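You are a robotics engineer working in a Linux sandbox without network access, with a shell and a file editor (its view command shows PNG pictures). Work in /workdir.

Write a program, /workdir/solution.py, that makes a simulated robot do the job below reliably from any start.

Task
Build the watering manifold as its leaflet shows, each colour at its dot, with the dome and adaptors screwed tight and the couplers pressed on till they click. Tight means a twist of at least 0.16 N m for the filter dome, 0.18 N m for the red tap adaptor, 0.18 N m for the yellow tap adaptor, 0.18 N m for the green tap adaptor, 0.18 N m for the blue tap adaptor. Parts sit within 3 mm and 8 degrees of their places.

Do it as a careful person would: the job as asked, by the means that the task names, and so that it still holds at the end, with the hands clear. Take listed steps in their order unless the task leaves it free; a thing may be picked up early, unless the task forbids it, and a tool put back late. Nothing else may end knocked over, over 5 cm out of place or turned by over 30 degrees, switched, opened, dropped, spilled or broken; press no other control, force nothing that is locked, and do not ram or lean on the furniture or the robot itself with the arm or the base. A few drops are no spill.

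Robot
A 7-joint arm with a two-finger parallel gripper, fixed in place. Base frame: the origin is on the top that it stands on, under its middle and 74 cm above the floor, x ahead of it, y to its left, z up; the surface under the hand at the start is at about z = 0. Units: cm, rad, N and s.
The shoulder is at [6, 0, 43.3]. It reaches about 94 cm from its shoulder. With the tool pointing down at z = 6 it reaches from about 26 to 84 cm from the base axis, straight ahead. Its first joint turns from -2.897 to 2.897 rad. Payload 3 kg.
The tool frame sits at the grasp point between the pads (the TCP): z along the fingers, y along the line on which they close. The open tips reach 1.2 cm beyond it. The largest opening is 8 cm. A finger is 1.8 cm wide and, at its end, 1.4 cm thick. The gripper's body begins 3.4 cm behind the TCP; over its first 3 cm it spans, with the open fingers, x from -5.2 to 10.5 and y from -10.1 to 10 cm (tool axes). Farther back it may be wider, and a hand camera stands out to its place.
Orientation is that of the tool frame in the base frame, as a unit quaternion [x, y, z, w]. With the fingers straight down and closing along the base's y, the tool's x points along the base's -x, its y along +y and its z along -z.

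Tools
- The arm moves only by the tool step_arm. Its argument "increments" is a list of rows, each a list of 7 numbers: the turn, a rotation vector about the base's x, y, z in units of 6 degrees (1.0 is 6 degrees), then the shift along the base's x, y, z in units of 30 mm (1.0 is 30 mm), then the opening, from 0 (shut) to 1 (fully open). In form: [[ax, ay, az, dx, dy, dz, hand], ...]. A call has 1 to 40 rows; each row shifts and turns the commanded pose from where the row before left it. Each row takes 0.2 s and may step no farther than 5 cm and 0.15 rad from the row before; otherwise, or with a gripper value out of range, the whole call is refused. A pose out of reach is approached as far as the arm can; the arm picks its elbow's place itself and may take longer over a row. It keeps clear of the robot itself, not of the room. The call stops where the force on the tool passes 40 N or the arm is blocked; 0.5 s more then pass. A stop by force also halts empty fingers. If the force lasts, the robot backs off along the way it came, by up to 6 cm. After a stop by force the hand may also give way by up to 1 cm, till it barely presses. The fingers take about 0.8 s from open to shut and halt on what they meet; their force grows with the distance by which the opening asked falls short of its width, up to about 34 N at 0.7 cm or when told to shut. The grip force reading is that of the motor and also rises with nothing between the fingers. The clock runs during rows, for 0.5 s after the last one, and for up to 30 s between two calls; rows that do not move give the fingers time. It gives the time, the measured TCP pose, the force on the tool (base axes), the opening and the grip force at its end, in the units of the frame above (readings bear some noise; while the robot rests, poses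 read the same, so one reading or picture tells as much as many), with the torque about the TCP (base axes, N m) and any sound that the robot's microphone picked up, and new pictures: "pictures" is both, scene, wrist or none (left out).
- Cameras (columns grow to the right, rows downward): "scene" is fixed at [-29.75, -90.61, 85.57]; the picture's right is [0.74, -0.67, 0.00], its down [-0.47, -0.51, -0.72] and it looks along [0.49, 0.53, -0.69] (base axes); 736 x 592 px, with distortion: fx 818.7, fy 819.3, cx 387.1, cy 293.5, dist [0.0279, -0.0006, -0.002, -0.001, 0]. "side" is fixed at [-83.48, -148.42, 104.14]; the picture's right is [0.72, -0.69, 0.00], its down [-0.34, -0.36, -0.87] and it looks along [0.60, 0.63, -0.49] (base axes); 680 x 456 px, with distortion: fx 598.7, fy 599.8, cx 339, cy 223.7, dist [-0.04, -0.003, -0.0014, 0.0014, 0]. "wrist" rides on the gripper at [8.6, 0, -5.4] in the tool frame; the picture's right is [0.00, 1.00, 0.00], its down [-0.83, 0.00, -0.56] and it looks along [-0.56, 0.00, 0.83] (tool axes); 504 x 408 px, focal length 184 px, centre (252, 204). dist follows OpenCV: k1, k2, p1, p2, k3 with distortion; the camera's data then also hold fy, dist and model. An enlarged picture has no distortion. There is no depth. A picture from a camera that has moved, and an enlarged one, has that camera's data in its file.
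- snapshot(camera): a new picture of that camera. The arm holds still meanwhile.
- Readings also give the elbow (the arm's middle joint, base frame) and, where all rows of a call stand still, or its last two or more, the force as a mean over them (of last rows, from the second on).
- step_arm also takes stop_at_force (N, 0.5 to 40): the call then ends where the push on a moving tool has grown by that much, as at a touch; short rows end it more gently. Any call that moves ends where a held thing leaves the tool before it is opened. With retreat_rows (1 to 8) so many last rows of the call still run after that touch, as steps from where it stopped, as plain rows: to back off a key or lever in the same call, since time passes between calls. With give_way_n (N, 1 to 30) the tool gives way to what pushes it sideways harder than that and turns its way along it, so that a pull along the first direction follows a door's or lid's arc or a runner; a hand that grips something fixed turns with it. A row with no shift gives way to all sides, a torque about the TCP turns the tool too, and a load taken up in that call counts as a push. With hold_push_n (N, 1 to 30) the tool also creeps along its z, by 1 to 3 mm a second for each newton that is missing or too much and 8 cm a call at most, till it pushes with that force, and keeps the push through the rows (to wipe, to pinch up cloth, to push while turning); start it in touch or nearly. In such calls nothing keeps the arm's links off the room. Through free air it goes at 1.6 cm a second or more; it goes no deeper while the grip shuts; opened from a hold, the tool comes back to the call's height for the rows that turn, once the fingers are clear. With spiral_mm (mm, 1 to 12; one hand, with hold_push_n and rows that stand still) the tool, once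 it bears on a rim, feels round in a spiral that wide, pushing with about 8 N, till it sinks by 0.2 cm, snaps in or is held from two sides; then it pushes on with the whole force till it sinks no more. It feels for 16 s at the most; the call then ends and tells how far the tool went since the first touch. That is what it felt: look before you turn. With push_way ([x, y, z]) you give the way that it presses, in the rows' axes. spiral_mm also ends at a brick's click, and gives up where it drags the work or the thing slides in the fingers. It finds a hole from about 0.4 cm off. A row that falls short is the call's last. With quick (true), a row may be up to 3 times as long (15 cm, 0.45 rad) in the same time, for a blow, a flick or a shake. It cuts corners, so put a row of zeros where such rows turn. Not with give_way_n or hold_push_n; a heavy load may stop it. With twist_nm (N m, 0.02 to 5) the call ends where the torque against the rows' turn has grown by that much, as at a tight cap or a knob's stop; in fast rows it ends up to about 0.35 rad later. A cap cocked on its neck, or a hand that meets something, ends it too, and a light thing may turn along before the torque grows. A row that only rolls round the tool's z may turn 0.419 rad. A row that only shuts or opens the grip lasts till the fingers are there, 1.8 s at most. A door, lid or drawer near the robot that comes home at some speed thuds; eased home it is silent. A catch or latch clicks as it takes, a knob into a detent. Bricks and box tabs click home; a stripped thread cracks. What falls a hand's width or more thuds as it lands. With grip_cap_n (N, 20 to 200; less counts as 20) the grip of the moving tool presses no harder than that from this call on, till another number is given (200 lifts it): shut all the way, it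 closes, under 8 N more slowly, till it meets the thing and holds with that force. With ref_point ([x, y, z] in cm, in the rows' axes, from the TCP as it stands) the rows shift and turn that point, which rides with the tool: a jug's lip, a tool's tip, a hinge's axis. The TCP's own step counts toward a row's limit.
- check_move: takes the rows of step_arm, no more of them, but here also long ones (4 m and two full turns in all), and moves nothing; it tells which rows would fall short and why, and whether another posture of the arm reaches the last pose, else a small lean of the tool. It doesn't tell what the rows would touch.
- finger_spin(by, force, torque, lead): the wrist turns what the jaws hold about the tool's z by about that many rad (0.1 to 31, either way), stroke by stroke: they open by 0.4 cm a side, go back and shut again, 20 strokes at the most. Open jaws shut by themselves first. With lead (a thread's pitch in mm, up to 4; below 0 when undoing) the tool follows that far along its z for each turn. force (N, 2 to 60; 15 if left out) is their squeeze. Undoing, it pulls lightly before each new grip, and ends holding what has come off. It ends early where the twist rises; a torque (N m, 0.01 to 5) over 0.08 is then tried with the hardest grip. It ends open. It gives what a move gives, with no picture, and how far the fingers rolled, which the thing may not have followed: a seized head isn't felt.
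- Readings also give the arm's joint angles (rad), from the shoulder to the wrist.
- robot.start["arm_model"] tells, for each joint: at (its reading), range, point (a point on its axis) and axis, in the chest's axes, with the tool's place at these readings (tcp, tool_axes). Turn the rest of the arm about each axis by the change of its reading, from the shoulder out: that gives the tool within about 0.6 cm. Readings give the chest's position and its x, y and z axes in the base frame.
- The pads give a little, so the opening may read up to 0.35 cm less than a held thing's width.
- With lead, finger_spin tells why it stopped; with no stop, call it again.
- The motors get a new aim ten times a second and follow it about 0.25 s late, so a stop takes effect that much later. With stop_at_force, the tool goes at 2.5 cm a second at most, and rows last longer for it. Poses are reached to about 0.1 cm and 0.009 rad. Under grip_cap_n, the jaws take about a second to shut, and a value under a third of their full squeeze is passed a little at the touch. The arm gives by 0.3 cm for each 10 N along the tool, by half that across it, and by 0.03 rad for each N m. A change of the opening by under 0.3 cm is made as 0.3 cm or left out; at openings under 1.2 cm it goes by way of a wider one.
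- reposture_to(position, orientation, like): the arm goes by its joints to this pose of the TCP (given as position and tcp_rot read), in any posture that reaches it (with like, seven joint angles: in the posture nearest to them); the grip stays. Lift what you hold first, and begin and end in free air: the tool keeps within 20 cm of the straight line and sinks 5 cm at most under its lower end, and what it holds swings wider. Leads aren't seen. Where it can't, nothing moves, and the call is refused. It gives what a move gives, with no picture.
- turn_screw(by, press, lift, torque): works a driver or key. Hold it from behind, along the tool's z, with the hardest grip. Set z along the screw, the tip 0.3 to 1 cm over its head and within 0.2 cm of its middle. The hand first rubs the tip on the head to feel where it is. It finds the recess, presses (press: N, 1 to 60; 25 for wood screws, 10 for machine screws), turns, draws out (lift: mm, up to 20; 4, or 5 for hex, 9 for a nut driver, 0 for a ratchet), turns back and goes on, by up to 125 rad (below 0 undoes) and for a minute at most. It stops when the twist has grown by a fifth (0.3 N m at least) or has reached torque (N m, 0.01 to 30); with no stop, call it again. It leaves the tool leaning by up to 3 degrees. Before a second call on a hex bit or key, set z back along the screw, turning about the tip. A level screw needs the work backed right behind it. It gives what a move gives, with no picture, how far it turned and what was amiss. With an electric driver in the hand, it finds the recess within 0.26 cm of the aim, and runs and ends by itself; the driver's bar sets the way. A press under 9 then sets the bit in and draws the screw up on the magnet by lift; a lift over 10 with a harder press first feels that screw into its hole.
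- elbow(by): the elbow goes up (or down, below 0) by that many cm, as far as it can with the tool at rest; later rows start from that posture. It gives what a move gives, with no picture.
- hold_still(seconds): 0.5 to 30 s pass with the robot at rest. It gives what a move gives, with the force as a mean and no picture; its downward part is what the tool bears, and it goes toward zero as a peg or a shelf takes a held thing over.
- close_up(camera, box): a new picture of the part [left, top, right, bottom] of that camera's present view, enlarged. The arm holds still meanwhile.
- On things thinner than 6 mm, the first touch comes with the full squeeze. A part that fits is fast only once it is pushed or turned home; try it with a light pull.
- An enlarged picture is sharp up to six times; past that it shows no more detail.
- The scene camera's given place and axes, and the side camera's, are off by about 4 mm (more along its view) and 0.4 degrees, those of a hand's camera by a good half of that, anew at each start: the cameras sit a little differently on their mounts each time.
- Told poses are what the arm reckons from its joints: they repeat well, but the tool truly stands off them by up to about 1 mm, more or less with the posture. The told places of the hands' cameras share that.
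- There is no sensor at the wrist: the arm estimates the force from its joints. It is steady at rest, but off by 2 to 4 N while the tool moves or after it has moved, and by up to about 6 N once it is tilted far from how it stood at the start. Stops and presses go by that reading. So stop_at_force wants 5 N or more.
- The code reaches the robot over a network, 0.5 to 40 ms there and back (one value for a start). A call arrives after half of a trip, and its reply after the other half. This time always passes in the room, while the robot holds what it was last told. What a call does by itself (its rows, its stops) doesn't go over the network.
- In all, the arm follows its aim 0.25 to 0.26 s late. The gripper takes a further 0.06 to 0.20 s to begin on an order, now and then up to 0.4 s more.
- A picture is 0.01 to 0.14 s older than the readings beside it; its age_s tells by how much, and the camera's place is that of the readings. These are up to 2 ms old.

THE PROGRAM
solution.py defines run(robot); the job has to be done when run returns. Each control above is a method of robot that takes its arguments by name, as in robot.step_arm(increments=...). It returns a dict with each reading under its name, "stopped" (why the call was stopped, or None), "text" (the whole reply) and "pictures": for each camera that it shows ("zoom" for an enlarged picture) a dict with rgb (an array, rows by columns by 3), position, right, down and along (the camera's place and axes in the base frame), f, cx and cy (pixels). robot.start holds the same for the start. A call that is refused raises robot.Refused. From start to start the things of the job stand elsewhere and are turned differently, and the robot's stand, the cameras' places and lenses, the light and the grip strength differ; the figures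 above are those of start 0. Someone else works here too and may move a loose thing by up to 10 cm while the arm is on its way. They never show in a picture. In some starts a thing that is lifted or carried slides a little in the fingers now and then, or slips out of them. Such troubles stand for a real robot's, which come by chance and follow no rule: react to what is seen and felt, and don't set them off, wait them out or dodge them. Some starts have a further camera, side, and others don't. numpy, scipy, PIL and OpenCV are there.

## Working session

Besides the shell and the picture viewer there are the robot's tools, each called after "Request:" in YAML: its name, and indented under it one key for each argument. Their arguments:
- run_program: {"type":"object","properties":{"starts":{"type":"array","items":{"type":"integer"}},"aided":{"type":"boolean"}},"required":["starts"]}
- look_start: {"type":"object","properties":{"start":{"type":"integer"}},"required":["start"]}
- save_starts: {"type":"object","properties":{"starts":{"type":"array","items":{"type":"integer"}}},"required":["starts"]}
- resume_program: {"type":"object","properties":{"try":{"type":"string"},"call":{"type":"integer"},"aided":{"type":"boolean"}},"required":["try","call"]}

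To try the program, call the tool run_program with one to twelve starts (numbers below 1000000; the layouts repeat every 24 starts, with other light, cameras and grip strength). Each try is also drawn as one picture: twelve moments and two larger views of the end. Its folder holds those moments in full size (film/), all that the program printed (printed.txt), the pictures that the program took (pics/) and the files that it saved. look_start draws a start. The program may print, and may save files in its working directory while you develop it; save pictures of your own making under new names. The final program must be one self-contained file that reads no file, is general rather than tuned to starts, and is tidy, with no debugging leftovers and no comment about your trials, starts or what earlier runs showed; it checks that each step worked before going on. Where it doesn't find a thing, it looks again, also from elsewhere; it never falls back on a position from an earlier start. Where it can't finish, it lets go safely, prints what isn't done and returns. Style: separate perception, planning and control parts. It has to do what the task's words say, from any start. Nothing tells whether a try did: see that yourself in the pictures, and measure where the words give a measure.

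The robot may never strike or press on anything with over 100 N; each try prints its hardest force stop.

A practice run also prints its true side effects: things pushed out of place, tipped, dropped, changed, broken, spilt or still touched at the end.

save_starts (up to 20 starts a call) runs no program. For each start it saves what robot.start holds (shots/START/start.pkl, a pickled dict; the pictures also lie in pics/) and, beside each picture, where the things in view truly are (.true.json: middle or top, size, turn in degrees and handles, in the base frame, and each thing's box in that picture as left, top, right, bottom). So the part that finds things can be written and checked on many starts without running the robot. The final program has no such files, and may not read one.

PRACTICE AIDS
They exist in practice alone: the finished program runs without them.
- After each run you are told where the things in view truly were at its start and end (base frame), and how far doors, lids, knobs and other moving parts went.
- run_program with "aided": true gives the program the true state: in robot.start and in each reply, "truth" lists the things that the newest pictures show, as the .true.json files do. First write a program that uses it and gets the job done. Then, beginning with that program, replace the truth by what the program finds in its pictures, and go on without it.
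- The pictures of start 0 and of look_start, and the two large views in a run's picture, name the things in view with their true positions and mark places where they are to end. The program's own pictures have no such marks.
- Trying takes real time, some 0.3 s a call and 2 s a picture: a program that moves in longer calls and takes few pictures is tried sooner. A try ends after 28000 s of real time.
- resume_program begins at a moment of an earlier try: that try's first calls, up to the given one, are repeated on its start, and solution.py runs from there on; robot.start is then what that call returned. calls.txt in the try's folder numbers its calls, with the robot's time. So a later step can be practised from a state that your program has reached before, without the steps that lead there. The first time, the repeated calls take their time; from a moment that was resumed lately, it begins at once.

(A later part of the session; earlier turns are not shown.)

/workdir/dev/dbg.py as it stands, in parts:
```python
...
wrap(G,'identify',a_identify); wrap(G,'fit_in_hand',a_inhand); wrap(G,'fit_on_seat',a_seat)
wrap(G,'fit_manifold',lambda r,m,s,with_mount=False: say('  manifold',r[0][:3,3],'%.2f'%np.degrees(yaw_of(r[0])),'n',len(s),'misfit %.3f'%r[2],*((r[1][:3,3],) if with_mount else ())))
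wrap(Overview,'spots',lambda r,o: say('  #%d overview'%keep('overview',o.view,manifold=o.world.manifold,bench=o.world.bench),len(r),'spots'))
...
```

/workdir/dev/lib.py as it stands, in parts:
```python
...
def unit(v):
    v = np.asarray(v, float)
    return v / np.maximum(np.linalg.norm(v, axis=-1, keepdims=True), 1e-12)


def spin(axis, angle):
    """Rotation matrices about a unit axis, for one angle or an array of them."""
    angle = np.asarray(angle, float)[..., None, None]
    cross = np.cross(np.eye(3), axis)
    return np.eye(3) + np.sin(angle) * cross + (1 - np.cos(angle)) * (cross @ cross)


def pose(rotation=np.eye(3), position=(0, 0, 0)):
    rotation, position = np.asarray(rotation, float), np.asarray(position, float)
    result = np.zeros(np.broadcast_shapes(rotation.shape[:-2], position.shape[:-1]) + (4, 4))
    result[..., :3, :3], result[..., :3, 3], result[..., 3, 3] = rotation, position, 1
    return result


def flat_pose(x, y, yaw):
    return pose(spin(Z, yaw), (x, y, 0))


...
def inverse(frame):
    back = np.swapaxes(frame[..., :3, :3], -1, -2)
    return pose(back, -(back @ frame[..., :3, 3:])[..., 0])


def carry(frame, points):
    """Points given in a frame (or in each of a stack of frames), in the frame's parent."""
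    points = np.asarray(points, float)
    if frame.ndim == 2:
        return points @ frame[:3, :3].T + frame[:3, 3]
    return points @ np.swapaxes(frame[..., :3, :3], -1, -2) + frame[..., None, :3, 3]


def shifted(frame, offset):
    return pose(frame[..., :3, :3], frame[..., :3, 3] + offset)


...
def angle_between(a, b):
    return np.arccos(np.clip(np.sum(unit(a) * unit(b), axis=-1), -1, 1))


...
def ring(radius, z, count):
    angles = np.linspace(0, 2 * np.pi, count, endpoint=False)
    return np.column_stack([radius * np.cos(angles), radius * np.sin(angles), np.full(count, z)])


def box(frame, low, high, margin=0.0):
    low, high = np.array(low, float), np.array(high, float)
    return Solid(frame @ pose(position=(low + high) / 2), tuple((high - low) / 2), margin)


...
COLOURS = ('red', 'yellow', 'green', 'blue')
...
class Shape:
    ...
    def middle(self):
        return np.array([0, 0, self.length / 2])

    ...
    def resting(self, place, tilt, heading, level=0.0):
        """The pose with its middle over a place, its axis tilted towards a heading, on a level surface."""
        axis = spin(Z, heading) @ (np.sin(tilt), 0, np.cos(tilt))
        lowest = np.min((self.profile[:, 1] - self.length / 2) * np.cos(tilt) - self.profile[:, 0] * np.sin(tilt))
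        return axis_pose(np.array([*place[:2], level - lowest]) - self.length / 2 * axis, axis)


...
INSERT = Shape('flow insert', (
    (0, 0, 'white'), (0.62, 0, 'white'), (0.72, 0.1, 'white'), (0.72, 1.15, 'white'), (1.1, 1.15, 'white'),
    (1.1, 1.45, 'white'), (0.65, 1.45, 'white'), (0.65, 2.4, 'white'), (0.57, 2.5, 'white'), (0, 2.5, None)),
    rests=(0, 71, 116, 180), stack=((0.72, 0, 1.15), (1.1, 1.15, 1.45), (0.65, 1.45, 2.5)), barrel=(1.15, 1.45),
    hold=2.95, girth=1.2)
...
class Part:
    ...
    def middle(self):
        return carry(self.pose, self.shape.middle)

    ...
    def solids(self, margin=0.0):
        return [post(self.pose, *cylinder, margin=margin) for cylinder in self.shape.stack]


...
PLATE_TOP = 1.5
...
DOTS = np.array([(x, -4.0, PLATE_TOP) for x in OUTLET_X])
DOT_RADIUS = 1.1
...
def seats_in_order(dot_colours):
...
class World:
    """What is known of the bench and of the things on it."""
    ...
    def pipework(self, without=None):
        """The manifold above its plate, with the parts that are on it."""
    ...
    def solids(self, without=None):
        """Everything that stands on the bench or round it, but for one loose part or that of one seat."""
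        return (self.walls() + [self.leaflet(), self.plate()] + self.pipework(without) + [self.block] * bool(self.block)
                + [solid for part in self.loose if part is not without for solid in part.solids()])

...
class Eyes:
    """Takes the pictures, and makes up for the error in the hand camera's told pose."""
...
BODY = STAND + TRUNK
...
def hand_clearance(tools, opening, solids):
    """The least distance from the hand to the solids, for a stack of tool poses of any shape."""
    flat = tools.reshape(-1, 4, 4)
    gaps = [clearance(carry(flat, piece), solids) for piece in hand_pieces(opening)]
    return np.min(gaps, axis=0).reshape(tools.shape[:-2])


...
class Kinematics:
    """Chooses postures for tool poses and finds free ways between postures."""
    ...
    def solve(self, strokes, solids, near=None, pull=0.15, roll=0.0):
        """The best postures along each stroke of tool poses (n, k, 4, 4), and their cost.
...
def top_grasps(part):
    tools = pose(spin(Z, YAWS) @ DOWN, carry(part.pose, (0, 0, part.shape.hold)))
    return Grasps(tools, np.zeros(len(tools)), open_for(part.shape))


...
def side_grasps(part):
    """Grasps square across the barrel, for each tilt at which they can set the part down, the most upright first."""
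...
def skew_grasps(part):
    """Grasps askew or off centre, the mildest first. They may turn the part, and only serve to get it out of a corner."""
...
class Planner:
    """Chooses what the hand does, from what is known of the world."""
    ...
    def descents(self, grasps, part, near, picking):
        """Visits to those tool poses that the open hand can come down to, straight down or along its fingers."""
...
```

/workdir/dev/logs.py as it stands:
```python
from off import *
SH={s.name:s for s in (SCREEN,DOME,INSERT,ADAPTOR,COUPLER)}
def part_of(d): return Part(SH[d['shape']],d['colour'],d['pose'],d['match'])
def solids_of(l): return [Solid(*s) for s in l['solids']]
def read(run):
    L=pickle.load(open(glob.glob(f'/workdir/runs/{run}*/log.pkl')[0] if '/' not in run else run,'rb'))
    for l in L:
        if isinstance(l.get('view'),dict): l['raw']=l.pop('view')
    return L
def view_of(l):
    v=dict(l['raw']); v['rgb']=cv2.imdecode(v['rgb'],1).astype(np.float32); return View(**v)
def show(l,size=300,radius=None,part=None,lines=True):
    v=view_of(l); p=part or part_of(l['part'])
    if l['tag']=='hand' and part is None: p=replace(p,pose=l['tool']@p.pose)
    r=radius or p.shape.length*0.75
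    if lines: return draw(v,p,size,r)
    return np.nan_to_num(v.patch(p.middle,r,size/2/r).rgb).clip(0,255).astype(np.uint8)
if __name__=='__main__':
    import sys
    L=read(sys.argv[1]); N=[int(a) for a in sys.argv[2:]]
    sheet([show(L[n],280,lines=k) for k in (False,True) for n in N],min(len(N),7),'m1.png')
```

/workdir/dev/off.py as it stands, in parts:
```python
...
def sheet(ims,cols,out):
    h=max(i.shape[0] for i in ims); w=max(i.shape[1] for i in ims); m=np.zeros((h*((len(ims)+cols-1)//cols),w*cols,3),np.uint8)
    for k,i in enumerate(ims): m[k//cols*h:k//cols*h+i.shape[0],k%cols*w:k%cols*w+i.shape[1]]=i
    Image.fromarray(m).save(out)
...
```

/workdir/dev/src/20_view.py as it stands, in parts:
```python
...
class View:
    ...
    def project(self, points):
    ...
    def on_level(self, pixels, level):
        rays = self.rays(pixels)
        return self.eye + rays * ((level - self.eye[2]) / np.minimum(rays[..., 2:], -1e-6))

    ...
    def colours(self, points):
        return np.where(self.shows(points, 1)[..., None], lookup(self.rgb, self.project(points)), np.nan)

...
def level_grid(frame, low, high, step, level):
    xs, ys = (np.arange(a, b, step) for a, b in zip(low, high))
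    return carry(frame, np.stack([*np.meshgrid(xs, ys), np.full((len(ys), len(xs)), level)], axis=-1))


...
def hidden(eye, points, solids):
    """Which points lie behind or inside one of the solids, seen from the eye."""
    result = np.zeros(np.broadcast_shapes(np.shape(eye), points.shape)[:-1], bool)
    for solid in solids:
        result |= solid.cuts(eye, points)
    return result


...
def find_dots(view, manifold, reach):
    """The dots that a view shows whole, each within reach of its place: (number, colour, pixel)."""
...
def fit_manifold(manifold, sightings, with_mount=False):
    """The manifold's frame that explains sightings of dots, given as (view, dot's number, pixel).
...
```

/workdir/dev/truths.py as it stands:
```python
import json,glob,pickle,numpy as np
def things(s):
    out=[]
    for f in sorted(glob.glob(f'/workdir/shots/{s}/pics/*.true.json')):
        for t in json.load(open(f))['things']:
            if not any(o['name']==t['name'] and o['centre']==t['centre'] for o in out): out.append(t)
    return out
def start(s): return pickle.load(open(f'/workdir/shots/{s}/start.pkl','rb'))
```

```bash
cd /workdir/runs && awk '$1>420 && $1<500' 023_start8/trace.txt | cut -c1-170 | head -30; awk '$1>715 && $1<835' 023_start8/trace.txt | cut -c1-260; awk '$1>380 && $1<410' 023_start5/trace.txt | cut -c1-170
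```

```text
 422.0   #41 on seat [ 0.07 -0.02  0.01] m0.73 true [ 0.02 -0.16 -0.03] tilt 0
 422.0 DONE outlet 2 flow insert
 422.0 SEAT outlet 3 flow insert
 422.0  move  insert [74.73 44.95  1.25] t0 m0.72 open 4.2 skew 0 z [ 0.35  0.29 -0.89] cost 1.7 to [50.45 26.52  2.04] 3.0
 431.3   #42 identify  insert [74.83 44.73  1.25] t180 m0.71 d16 err [-0.07  0.03 -0.05] tilt 0 dyaw -0
 431.3  NOT AS PLANNED w 4.2
 431.3  move  insert [74.83 44.73  1.25] t180 m0.71 open 4.2 skew 0 z [ 0.71  0.   -0.71] cost 4.3 to [58.47 11.23  1.61] 3.3
 441.6   #43 identify  insert [74.85 44.8   1.25] t0 m0.72 d17 err [-0.05  0.1  -0.05] tilt 0 dyaw -0
 441.6  NOT AS PLANNED w 4.2
 441.6  move  insert [74.85 44.8   1.25] t0 m0.72 open 4.2 skew 0 z [ 0.43  0.16 -0.89] cost 1.7 to [50.45 26.52  2.04] 2.7
 451.7   #44 identify  insert [74.81 44.77  1.25] t180 m0.73 d16 err [-0.09  0.07 -0.05] tilt 0 dyaw -0
 451.7  NOT AS PLANNED w 4.2
 451.7  move  insert [74.81 44.77  1.25] t180 m0.73 open 4.2 skew 0 z [ 0.71 -0.   -0.71] cost 4.2 to [58.47 11.23  1.61] 3.3
 459.8   #45 identify  insert [74.84 44.81  1.25] t0 m0.71 d17 err [-0.06  0.11 -0.05] tilt 0 dyaw -0
 459.8  NOT AS PLANNED w 4.2
 459.8  move  insert [74.84 44.81  1.25] t0 m0.71 open 4.2 skew 0 z [ 0.43  0.16 -0.89] cost 1.7 to [50.45 26.52  2.04] 2.7
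 469.8   #46 identify  insert [74.8  44.77  1.25] t180 m0.74 d16 err [-0.1   0.07 -0.05] tilt 0 dyaw -0
 469.8  NOT AS PLANNED w 4.2
 469.8  move  insert [74.8  44.77  1.25] t180 m0.74 open 4.2 skew 0 z [ 0.71  0.   -0.71] cost 4.2 to [58.47 11.23  1.61] 3.3
 477.8   #47 identify  insert [74.84 44.81  1.25] t0 m0.74 d17 err [-0.06  0.11 -0.05] tilt 0 dyaw -0
 477.8  NOT AS PLANNED w 4.2
 477.8 TROUBLE in fetch : the part cannot be stood up | tool [74.59 44.77  8.47] w 4.2
 481.7  look round [74.8  44.77  1.25]
 484.6   #48 identify  insert [74.89 44.86  1.25] t0 m0.75 d30 err [-0.01  0.16 -0.05] tilt 0 dyaw -0
 484.6   #49 overview 2 spots
 484.6 SEAT outlet 3 flow insert
 484.6  move  insert [74.97 35.96  1.25] t0 m0.76 open 4.2 skew 0 z [ 0.  0. -1.] cost 1.4
 489.9   #50 identify  insert [75.   35.88  1.25] t0 m0.76 d16 err [-0.1   0.08 -0.05] tilt 0 dyaw 0
 497.9  picked w 1.15
 741.5   STOP stopped in row 10: the force on the tool passed its limit at 40 N (the readings are from after the stop); the  [27.27 40.29  8.93]
 743.0 TROUBLE in screw : the fingers do not find the part on its seat | tool [27.32 40.26  8.93] w 3.05
 745.3  look round [27.32 40.26  8.93]
 750.5   #61 identify yellow adaptor [22.65 29.07  1.6 ] t90 m0.87 d32 err [0.05 0.07 0.  ] tilt 90 dyaw -5
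 750.5   #62 overview 3 spots
 750.5 SEAT red tap adaptor
 756.0   manifold [33.23 40.19  0.02] -1.12 n 4 misfit 0.009
 757.0   #63 on seat [ 0.02 -0.06  0.15] m0.79 true [ 0.07 -0.11  0.18] tilt 0
 791.3   STOP stopped in row 3: the torque grew by the amount asked; the commanded pose is now the measured one [27.35 40.17  9.04]
 800.3   STOP stopped in row 3: the torque grew by the amount asked; the commanded pose is now the measured one [27.34 40.15  8.97]
 805.1   STOP stopped in row 6: the torque grew by the amount asked; the commanded pose is now the measured one [27.25 40.17  8.89]
 809.4   STOP stopped in row 3: the torque grew by the amount asked; the commanded pose is now the measured one [27.41 40.17  8.83]
 814.0   STOP stopped in row 6: the torque grew by the amount asked; the commanded pose is now the measured one [27.23 40.16  8.8 ]
 818.6   STOP stopped in row 3: the torque grew by the amount asked; the commanded pose is now the measured one [27.43 40.15  8.74]
 822.5   STOP stopped in row 3: the torque grew by the amount asked; the commanded pose is now the measured one [27.39 40.08  8.7 ]
 829.0   screwed True free [-0.03  0.02 -0.14 -0.28 -0.06 -0.06 -0.12  0.04  0.04 -0.17  0.02  0.02] then [-0.25  0.29  0.   -0.05  0.04 -0.11 -0.07 -0.18  0.03  0.28  0.29  0.21  0.22] force [-0.1 -3.1  2.7]
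 831.9   #64 on seat [-0.05 -0.09  0.16] m0.77 true [ 0.07 -0.21 -0.02] tilt 0
 831.9 DONE red tap adaptor
 831.9 SEAT yellow tap adaptor
 831.9  move yellow adaptor [22.65 29.07  1.6 ] t90 m0.87 open 5.2 skew 20 z [ 0.36  0.05 -0.93] cost 8.3 to [ 5.89 38.52  2.45] 2.3
 383.9   pressed [39.58 36.79  9.02] 
 386.8   #42 on seat [-0.02 -0.02  0.  ] m0.55 true [ 0.07  0.04 -0.03] tilt 0
 386.8 DONE outlet 2 flow insert
 386.8 SEAT outlet 3 flow insert
 386.8  move  insert [56.63  9.11  1.25] t0 m0.64 open 4.2 skew 0 z [ 0.45  0.54 -0.71] cost 5.0 to [11.   37.27  2.03] 3.7
 398.6   #43 identify  insert [56.62  9.01  1.25] t180 m0.64 d17 err [-0.08 -0.09 -0.05] tilt 0 dyaw -0
 398.6  NOT AS PLANNED w 4.19
 398.6  move  insert [56.62  9.01  1.25] t180 m0.64 open 4.2 skew 0 z [ 0.52  0.62 -0.59] cost 5.0 to [15.27 37.21  1.62] 3.9
 405.1   #44 identify  insert [56.64  8.98  1.25] t0 m0.72 d17 err [-0.06 -0.12 -0.05] tilt 0 dyaw -0
 405.1  NOT AS PLANNED w 4.19
 405.1  move  insert [56.64  8.98  1.25] t0 m0.72 open 4.2 skew 0 z [ 0.15  0.27 -0.95] cost 3.1 to [43.01  4.41  2.  ] 3.0
```

```bash
cd /workdir/runs && ls 023_start3; head -c 1500 023_start3/calls.txt; echo; sed -n 40,46p 023_start3/calls.txt | cut -c1-300
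```

```text
calls.txt
film
film.png
log.pkl
pics
printed.txt
solution.py
trace.txt
1 1.8 s step_arm
2 4.5 s reposture_to
3 5.2 s step_arm
4 5.2 s snapshot
5 5.5 s close_up
6 7.1 s reposture_to
7 7.8 s step_arm
8 7.8 s snapshot
9 8.0 s close_up
10 10.1 s reposture_to
11 10.8 s step_arm
12 10.8 s snapshot
13 11.1 s close_up
14 13.5 s reposture_to
15 15.0 s reposture_to
16 15.9 s reposture_to
17 17.2 s step_arm
18 18.3 s step_arm
19 19.0 s step_arm
20 19.8 s step_arm
21 20.5 s step_arm
22 21.4 s step_arm
23 22.1 s step_arm
24 22.9 s step_arm
25 23.6 s step_arm
26 24.3 s step_arm
27 25.0 s step_arm
28 25.8 s step_arm
29 26.5 s step_arm
30 27.2 s step_arm
31 27.9 s step_arm
32 28.7 s step_arm
33 29.4 s step_arm
34 30.1 s step_arm
35 30.8 s step_arm
36 31.6 s step_arm
37 32.3 s step_arm
38 33.0 s step_arm
39 33.7 s step_arm
40 34.5 s step_arm
41 35.2 s step_arm
42 35.9 s step_arm
43 36.6 s step_arm
44 37.4 s step_arm
45 38.1 s step_arm
46 38.8 s step_arm
47 39.5 s step_arm
48 40.3 s step_arm
49 41.0 s step_arm
50 41.7 s step_arm
51 42.4 s step_arm
52 43.2 s step_arm
53 43.9 s step_arm
54 44.6 s step_arm
55 45.4 s step_arm
56 46.1 s step_arm
57 46.8 s step_arm
58 47.5 s step_arm
59 48.2 s step_arm
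60 49.0 s step_arm
61 49.7 s step_arm
62 50.4 s step_arm
63 51.1 s step_arm
64 51.9 s step_arm
65 52.6 s step_arm
66 53.3 s step_arm
67 54.0 s step_arm
68 54.8 s step_arm
69 55.5 s step_arm
70 56.2 s step_arm
71 57.0 s step_arm
72 57.7 s step_arm
73 58.4 s step_arm
74 59.1 s step_arm
75 59.9 s step_arm
76 60.6 s step_arm
77 61.3 s step_arm
78 62.0 s step_arm
79 62.8 s st
40 34.5 s step_arm
41 35.2 s step_arm
42 35.9 s step_arm
43 36.6 s step_arm
44 37.4 s step_arm
45 38.1 s step_arm
46 38.8 s step_arm
```

```bash
cd /workdir/dev && grep -h "picked w 1\.\|picked w 2\.[0-3]" ../runs/02[0-3]*/trace.txt | awk '{print $4}' | sort | uniq -c | tr '\n' ' '; cat > t28.py <<'E'
from logs import *
ims=[]
for run in ['023_start6','023_start1','023_start33']:
    C=[l for l in read(run) if l['tag']=='cal']; M=C[0]['manifold']; V=[view_of(l) for l in C[1::2]]
    S=[(v,n,p) for v in V for n,c,p in find_dots(v,M,0.8)]
    F,E,m=fit_manifold(M,S,True)
    print(run,E[:3,3],np.degrees(Rotation.from_matrix(E[:3,:3]).as_rotvec()))
    for v,n,p in S:
        w=replace(v,camera=v.camera@E); r=carry(inverse(F),w.on_level(p,PLATE_TOP))-DOTS[n]
        if run[-1]=='6':
            print('  ',[id(x) for x in V].index(id(v)),n,r[:2].round(3),'slant',round(np.degrees(angle_between(w.eye-carry(F,DOTS[n]),Z))))
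    if run[-1]=='6':
        for v in V:
            w=replace(v,camera=v.camera@E); ims.append(np.nan_to_num(w.colours(level_grid(F,(-9,-7),(17,-1),0.035,PLATE_TOP))).astype(np.uint8))
sheet(ims,2,'m1.png')
E
python3 t28.py
```

```text
      2 1.14       6 1.15       2 1.16       2 1.17       1 1.18      10 1.19       5 1.2       1 2.04       4 2.05       1 2.07 023_start6 [-0.2   0.2  -0.15] [ 0.61  0.04 -0.16]
   0 0 [-0.01 -0.01] slant 25
   0 1 [-0.01 -0.01] slant 13
   0 2 [-0.   -0.02] slant 15
   0 3 [ 0.01 -0.02] slant 27
   1 1 [ 0.02 -0.01] slant 23
   1 2 [ 0.04 -0.01] slant 7
   1 3 [ 0.03 -0.  ] slant 12
   2 0 [-0.03 -0.  ] slant 12
   2 1 [-0.05 -0.  ] slant 8
   2 2 [-0.03 -0.01] slant 23
   3 0 [0.02 0.02] slant 33
   3 1 [-0.    0.02] slant 23
   3 2 [0.   0.07] slant 19
   3 3 [-0.    0.01] slant 27
023_start1 [0.04 0.05 0.2 ] [-0.19 -0.21 -0.15]
023_start33 [0.02 0.07 0.54] [-0.03 -0.13 -0.1 ]
```

View /workdir/dev/m1.png

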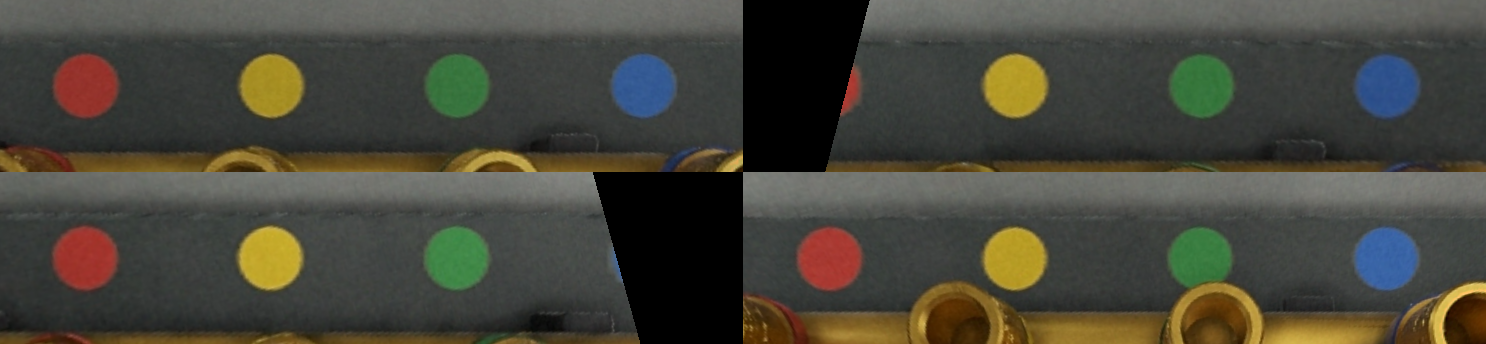

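```bash
cd /workdir/dev && cat > t29.py <<'E'
from logs import *
import sys
def fit2(manifold,S,per=0.05,noise=0.008,rot=0.004,tr=0.25):
    ids=sorted({id(v) for v,_,_ in S})
    def unpack(x): return manifold@pose(spin(Z,x[3]),x[:3]),pose(Rotation.from_rotvec(x[7:10]).as_matrix(),x[4:7]),x[10:].reshape(-1,3)
    def mis(x):
        F,E,D=unpack(x)
        return np.array([(replace(v,camera=shifted(v.camera@E,D[ids.index(id(v))])).project(carry(F,DOTS[n]))-p)*np.linalg.norm(carry(F,DOTS[n])-v.eye)/v.focal for v,n,p in S])
    lee=np.array([5,5,.002,.2]+[tr]*3+[rot]*3+[per]*3*len(ids))
    x=least_squares(lambda x:np.r_[mis(x).ravel()/noise,x/lee],0*lee,x_scale=lee).x
    return *unpack(x),np.abs(mis(x)).max()
for f in sorted(glob.glob('/workdir/runs/023*/log.pkl')):
    L=read(f); C=[l for l in L if l['tag']=='cal']
    if not C: continue
    M=C[0]['manifold']; V=[view_of(l) for l in C[1::2]]
    S=[(v,n,p) for v in V for n,c,p in find_dots(v,M,0.8)]
    F0,E0,m0=fit_manifold(M,S,True); W=World(F0,None)
    S2=[(v,n,p) for v,n,p in S if not hidden(v.eye,carry(F0,DOTS[n]+ring(DOT_RADIUS+.1,.05,12)),W.pipework()).any()]
    print(f.split('/')[3],len(S),len(S2))
    for name,(F,E,*r) in dict(old=(F0,E0,m0),clean=fit_manifold(M,S2,True),new=fit2(M,S2),new2=fit2(M,S2,0.03,0.01)).items():
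        R=[]
        for l in L:
            if l['tag']!='identify': continue
            p=part_of(l['part']); T=[t for t in l['truth'] if p.shape.name in t['name'] and np.linalg.norm(t['centre']-p.middle)<0.6]
            cam=l['raw']['camera']
            if not T or np.linalg.norm(cam[:3,3]-p.middle)>20: continue
            c2=cam@inverse(E0)@E; d=c2[:3,:3]@cam[:3,:3].T@(p.middle-cam[:3,3]); m=c2[:3,3]+d*(p.middle[2]-c2[2,3])/d[2]
            e=m-T[0]['centre']; y=unit(cam[:3,0]*(1,1,0)); R.append((e@np.cross(y,-Z),e@y))
        print('   ',name,E[:3,3],np.degrees(Rotation.from_matrix(E[:3,:3]).as_rotvec()),'misfit %.3f'%r[-1],'err',len(R),np.mean(R,0),np.std(R,0), len(r)>1 and np.abs(r[0]).max().round(2))
E
python3 t29.py
```

```text
023_start1 16 12
    old [0.04 0.05 0.2 ] [-0.19 -0.21 -0.15] misfit 0.037 err 30 [-0.09  0.  ] [0.08 0.07] False
    clean [0.07 0.01 0.2 ] [-0.29 -0.29 -0.2 ] misfit 0.012 err 30 [-0.06  0.01] [0.08 0.07] False
    new [0.06 0.02 0.2 ] [-0.26 -0.26 -0.18] misfit 0.007 err 30 [-0.06  0.01] [0.08 0.07] 0.01
    new2 [0.05 0.02 0.2 ] [-0.25 -0.25 -0.17] misfit 0.007 err 30 [-0.07  0.  ] [0.08 0.07] 0.01
023_start2 15 12
    old [-0.11 -0.13 -0.11] [-0.18 -0.17 -0.1 ] misfit 0.016 err 6 [-0.05  0.01] [0.07 0.05] False
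    clean [-0.13 -0.12 -0.11] [-0.14 -0.11 -0.06] misfit 0.012 err 6 [-0.05  0.  ] [0.07 0.05] False
    new [-0.11 -0.08 -0.11] [-0.06 -0.14 -0.08] misfit 0.008 err 6 [-0.07  0.01] [0.07 0.05] 0.02
    new2 [-0.12 -0.09 -0.11] [-0.07 -0.14 -0.08] misfit 0.008 err 6 [-0.07  0.01] [0.07 0.05] 0.02
023_start33 16 12
    old [0.02 0.07 0.54] [-0.03 -0.13 -0.1 ] misfit 0.027 err 26 [-0.02  0.02] [0.03 0.04] False
    clean [0.03 0.07 0.54] [-0.03 -0.16 -0.12] misfit 0.028 err 26 [-0.02  0.02] [0.03 0.04] False
    new [-0.02  0.09  0.54] [ 0.02 -0.04 -0.03] misfit 0.006 err 26 [-0.02 -0.  ] [0.03 0.04] 0.02
    new2 [-0.02  0.09  0.54] [ 0.01 -0.04 -0.03] misfit 0.005 err 26 [-0.02 -0.  ] [0.03 0.04] 0.02
023_start37 14 10
    old [-0.06 -0.13  0.4 ] [-0.08 -0.27  0.17] misfit 0.023 err 1 [ 0.03 -0.02] [0. 0.] False
    clean [-0.14 -0.09  0.4 ] [ 0.01 -0.04  0.23] misfit 0.013 err 1 [ 0.01 -0.04] [0. 0.] False
    new [-0.16 -0.06  0.39] [0.08 0.06 0.07] misfit 0.010 err 1 [ 0.   -0.03] [0. 0.] 0.02
    new2 [-0.15 -0.07  0.4 ] [0.05 0.04 0.06] misfit 0.010 err 1 [ 0.01 -0.03] [0. 0.] 0.01
023_start5 16 12
    old [-0.01  0.24  0.19] [-0.07  0.36 -0.1 ] misfit 0.018 err 32 [-0.04  0.06] [0.09 0.07] False
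    clean [-0.02  0.23  0.18] [-0.1   0.38 -0.09] misfit 0.017 err 32 [-0.04  0.06] [0.09 0.07] False
    new [-0.02  0.21  0.17] [-0.13  0.29  0.19] misfit 0.008 err 32 [-0.02  0.03] [0.09 0.07] 0.01
    new2 [-0.01  0.22  0.17] [-0.13  0.28  0.17] misfit 0.008 err 32 [-0.03  0.03] [0.09 0.07] 0.01
023_start6 14 10
    old [-0.2   0.2  -0.15] [ 0.61  0.04 -0.16] misfit 0.075 err 10 [-0.14  0.04] [0.07 0.06] False
    clean [-0.3   0.06 -0.19] [0.31 0.1  0.29] misfit 0.026 err 10 [-0.07 -0.04] [0.07 0.06] False
    new [-0.2  -0.05 -0.24] [ 0.01 -0.01 -0.01] misfit 0.005 err 10 [-0.05  0.02] [0.07 0.06] 0.02
    new2 [-0.21 -0.04 -0.24] [ 0.02 -0.01 -0.01] misfit 0.005 err 10 [-0.05  0.02] [0.07 0.06] 0.02
023_start8 16 12
    old [-0.14  0.01  0.35] [0.11 0.3  0.23] misfit 0.016 err 39 [-0.06 -0.02] [0.06 0.06] False
    clean [-0.16 -0.01  0.35] [0.08 0.36 0.27] misfit 0.012 err 39 [-0.05 -0.02] [0.06 0.06] False
    new [-0.14 -0.01  0.34] [0.07 0.33 0.24] misfit 0.008 err 39 [-0.05 -0.01] [0.06 0.06] 0.01
    new2 [-0.14 -0.01  0.34] [0.07 0.31 0.23] misfit 0.009 err 39 [-0.05 -0.01] [0.06 0.06] 0.01
```

```bash
cd /workdir/dev && grep -h "in hand" ../runs/023*/trace.txt | python3 -c "
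import sys,re,numpy as np
for l in sys.stdin:
    m=re.search(r'seen \[(.*?)\] pitch (\S+) m(\S+) w(\S+) true \[(.*?)\] tilt (\d+)',l)
    if not m: continue
    s=np.array(m[1].split(),float); t=np.array(m[5].split(),float)
    if abs(t[2])>0.1 or int(m[6])>1 or abs(float(m[2]))>3 or abs(s[2])>0.17 or abs(t[0])>0.17: print(s,m[2],'m',m[3],'w',m[4],'true',t,m[6])
"; grep -h "left the tool\|slipped" ../runs/023*/trace.txt | cut -c1-150; cat > t30.py <<'E'
from logs import *
from truths import *
L=read('023_start2'); o=[l for l in L if l['tag']=='overview'][-1]; S=start(2)
W=World(o['manifold'],o['bench']); W.seats=seats_in_order(COLOURS)
for s in W.seats[:5]: s.filled=True
W.block=box(flat_pose(34.5,-61.3,0),(-4.5,-4.5,0),(4.5,4.5,1.8))
p=Part(INSERT,None,INSERT.resting((54.24,-65.65),0,0)); W.loose=[p]
class R: start=S
tool=pose(Rotation.from_quat(S['tcp_rot']).as_matrix(),S['position'])
K=Kinematics(S['arm_model']); P=Planner(K,Eyes(R,tool),W); q=np.array(S['joint angles'])
print('bench',carry(inverse(W.bench),p.middle))
for g in chain([top_grasps(p)],side_grasps(p),skew_grasps(p)):
    ok=np.isfinite(g.costs); T=g.tools[ok]; sol=W.solids(without=p)
    room=hand_clearance(T,g.opening,sol+BODY)
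    c0=K.solve(T[:,None],[])[1]; c1=K.solve(T[:,None],sol)[1]
    D=P.descents(g,p,q,True)
    print(g.tilt,g.opening,ok.sum(),'room',(room>.35).sum(),'reach',np.isfinite(c0).sum(),np.isfinite(c1).sum(),'both',(np.isfinite(c1)&(room>.35)).sum(),'descents',len(D),'max tilt',np.degrees(np.arccos(-T[:,2,2])).max().round())
E
python3 t30.py
```

```text
[-0.03  0.   -0.21] 1.0 m 0.58 w 2.48 true [-0.05 -0.03 -0.01] 0
[-0.01 -0.   -0.24] 0.5 m 0.40 w 1.19 true [-0.03  0.04 -0.06] 0
[-0.01 -0.   -0.03] -0.9 m 0.70 w 3.06 true [ 0.19 -0.04 -0.02] 0
[-0.01 -0.   -0.04] -0.5 m 0.69 w 3.10 true [ 0.22 -0.01  0.04] 0
[ 0.15 -0.   -0.14] -6.3 m 0.37 w 1.14 true [-0.06  0.06  0.04] 0
[ 0.11 -0.   -0.12] -4.5 m 0.31 w 1.19 true [ 0.15 -0.12 -0.01] 0
[-0.13  0.   -0.06] 5.4 m 0.38 w 1.19 true [-0.03 -0.04 -0.01] 0
[-0.11  0.   -0.01] 4.8 m 0.30 w 1.19 true [ 0.1  -0.04  0.05] 0
[-0.79 -0.    0.2 ] 29.0 m 0.46 w 1.16 true [ 0.29 -0.03  0.  ] 0
[ 0.04 -0.    0.02] -1.9 m 0.30 w 1.19 true [ 0.3  -0.06 -0.  ] 0
1505.7   STOP stopped in row 5: the held thing left the tool; the commanded pose is now the measured one [69.94 25.5   6.97]
1505.7 TROUBLE in pick : the part slipped out of the fingers | tool [69.94 25.5   6.97] w 0.0
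1608.5   STOP the held thing left the tool; the commanded pose is now the measured one [51.79 25.28 13.2 ]
1608.5 TROUBLE in travel : the part slipped out of the fingers | tool [51.79 25.28 13.2 ] w 0.0
bench [30.8   5.3   1.25]
None 4.2 24 room 10 reach 0 0 both 0 descents 0 max tilt 0.0
0.0 4.2 396 room 130 reach 81 39 both 0 descents 0 max tilt 54.0
None 4.2 1080 room 357 reach 210 90 both 0 descents 0 max tilt 55.0
None 6.2 648 room 219 reach 140 70 both 0 descents 0 max tilt 54.0
```

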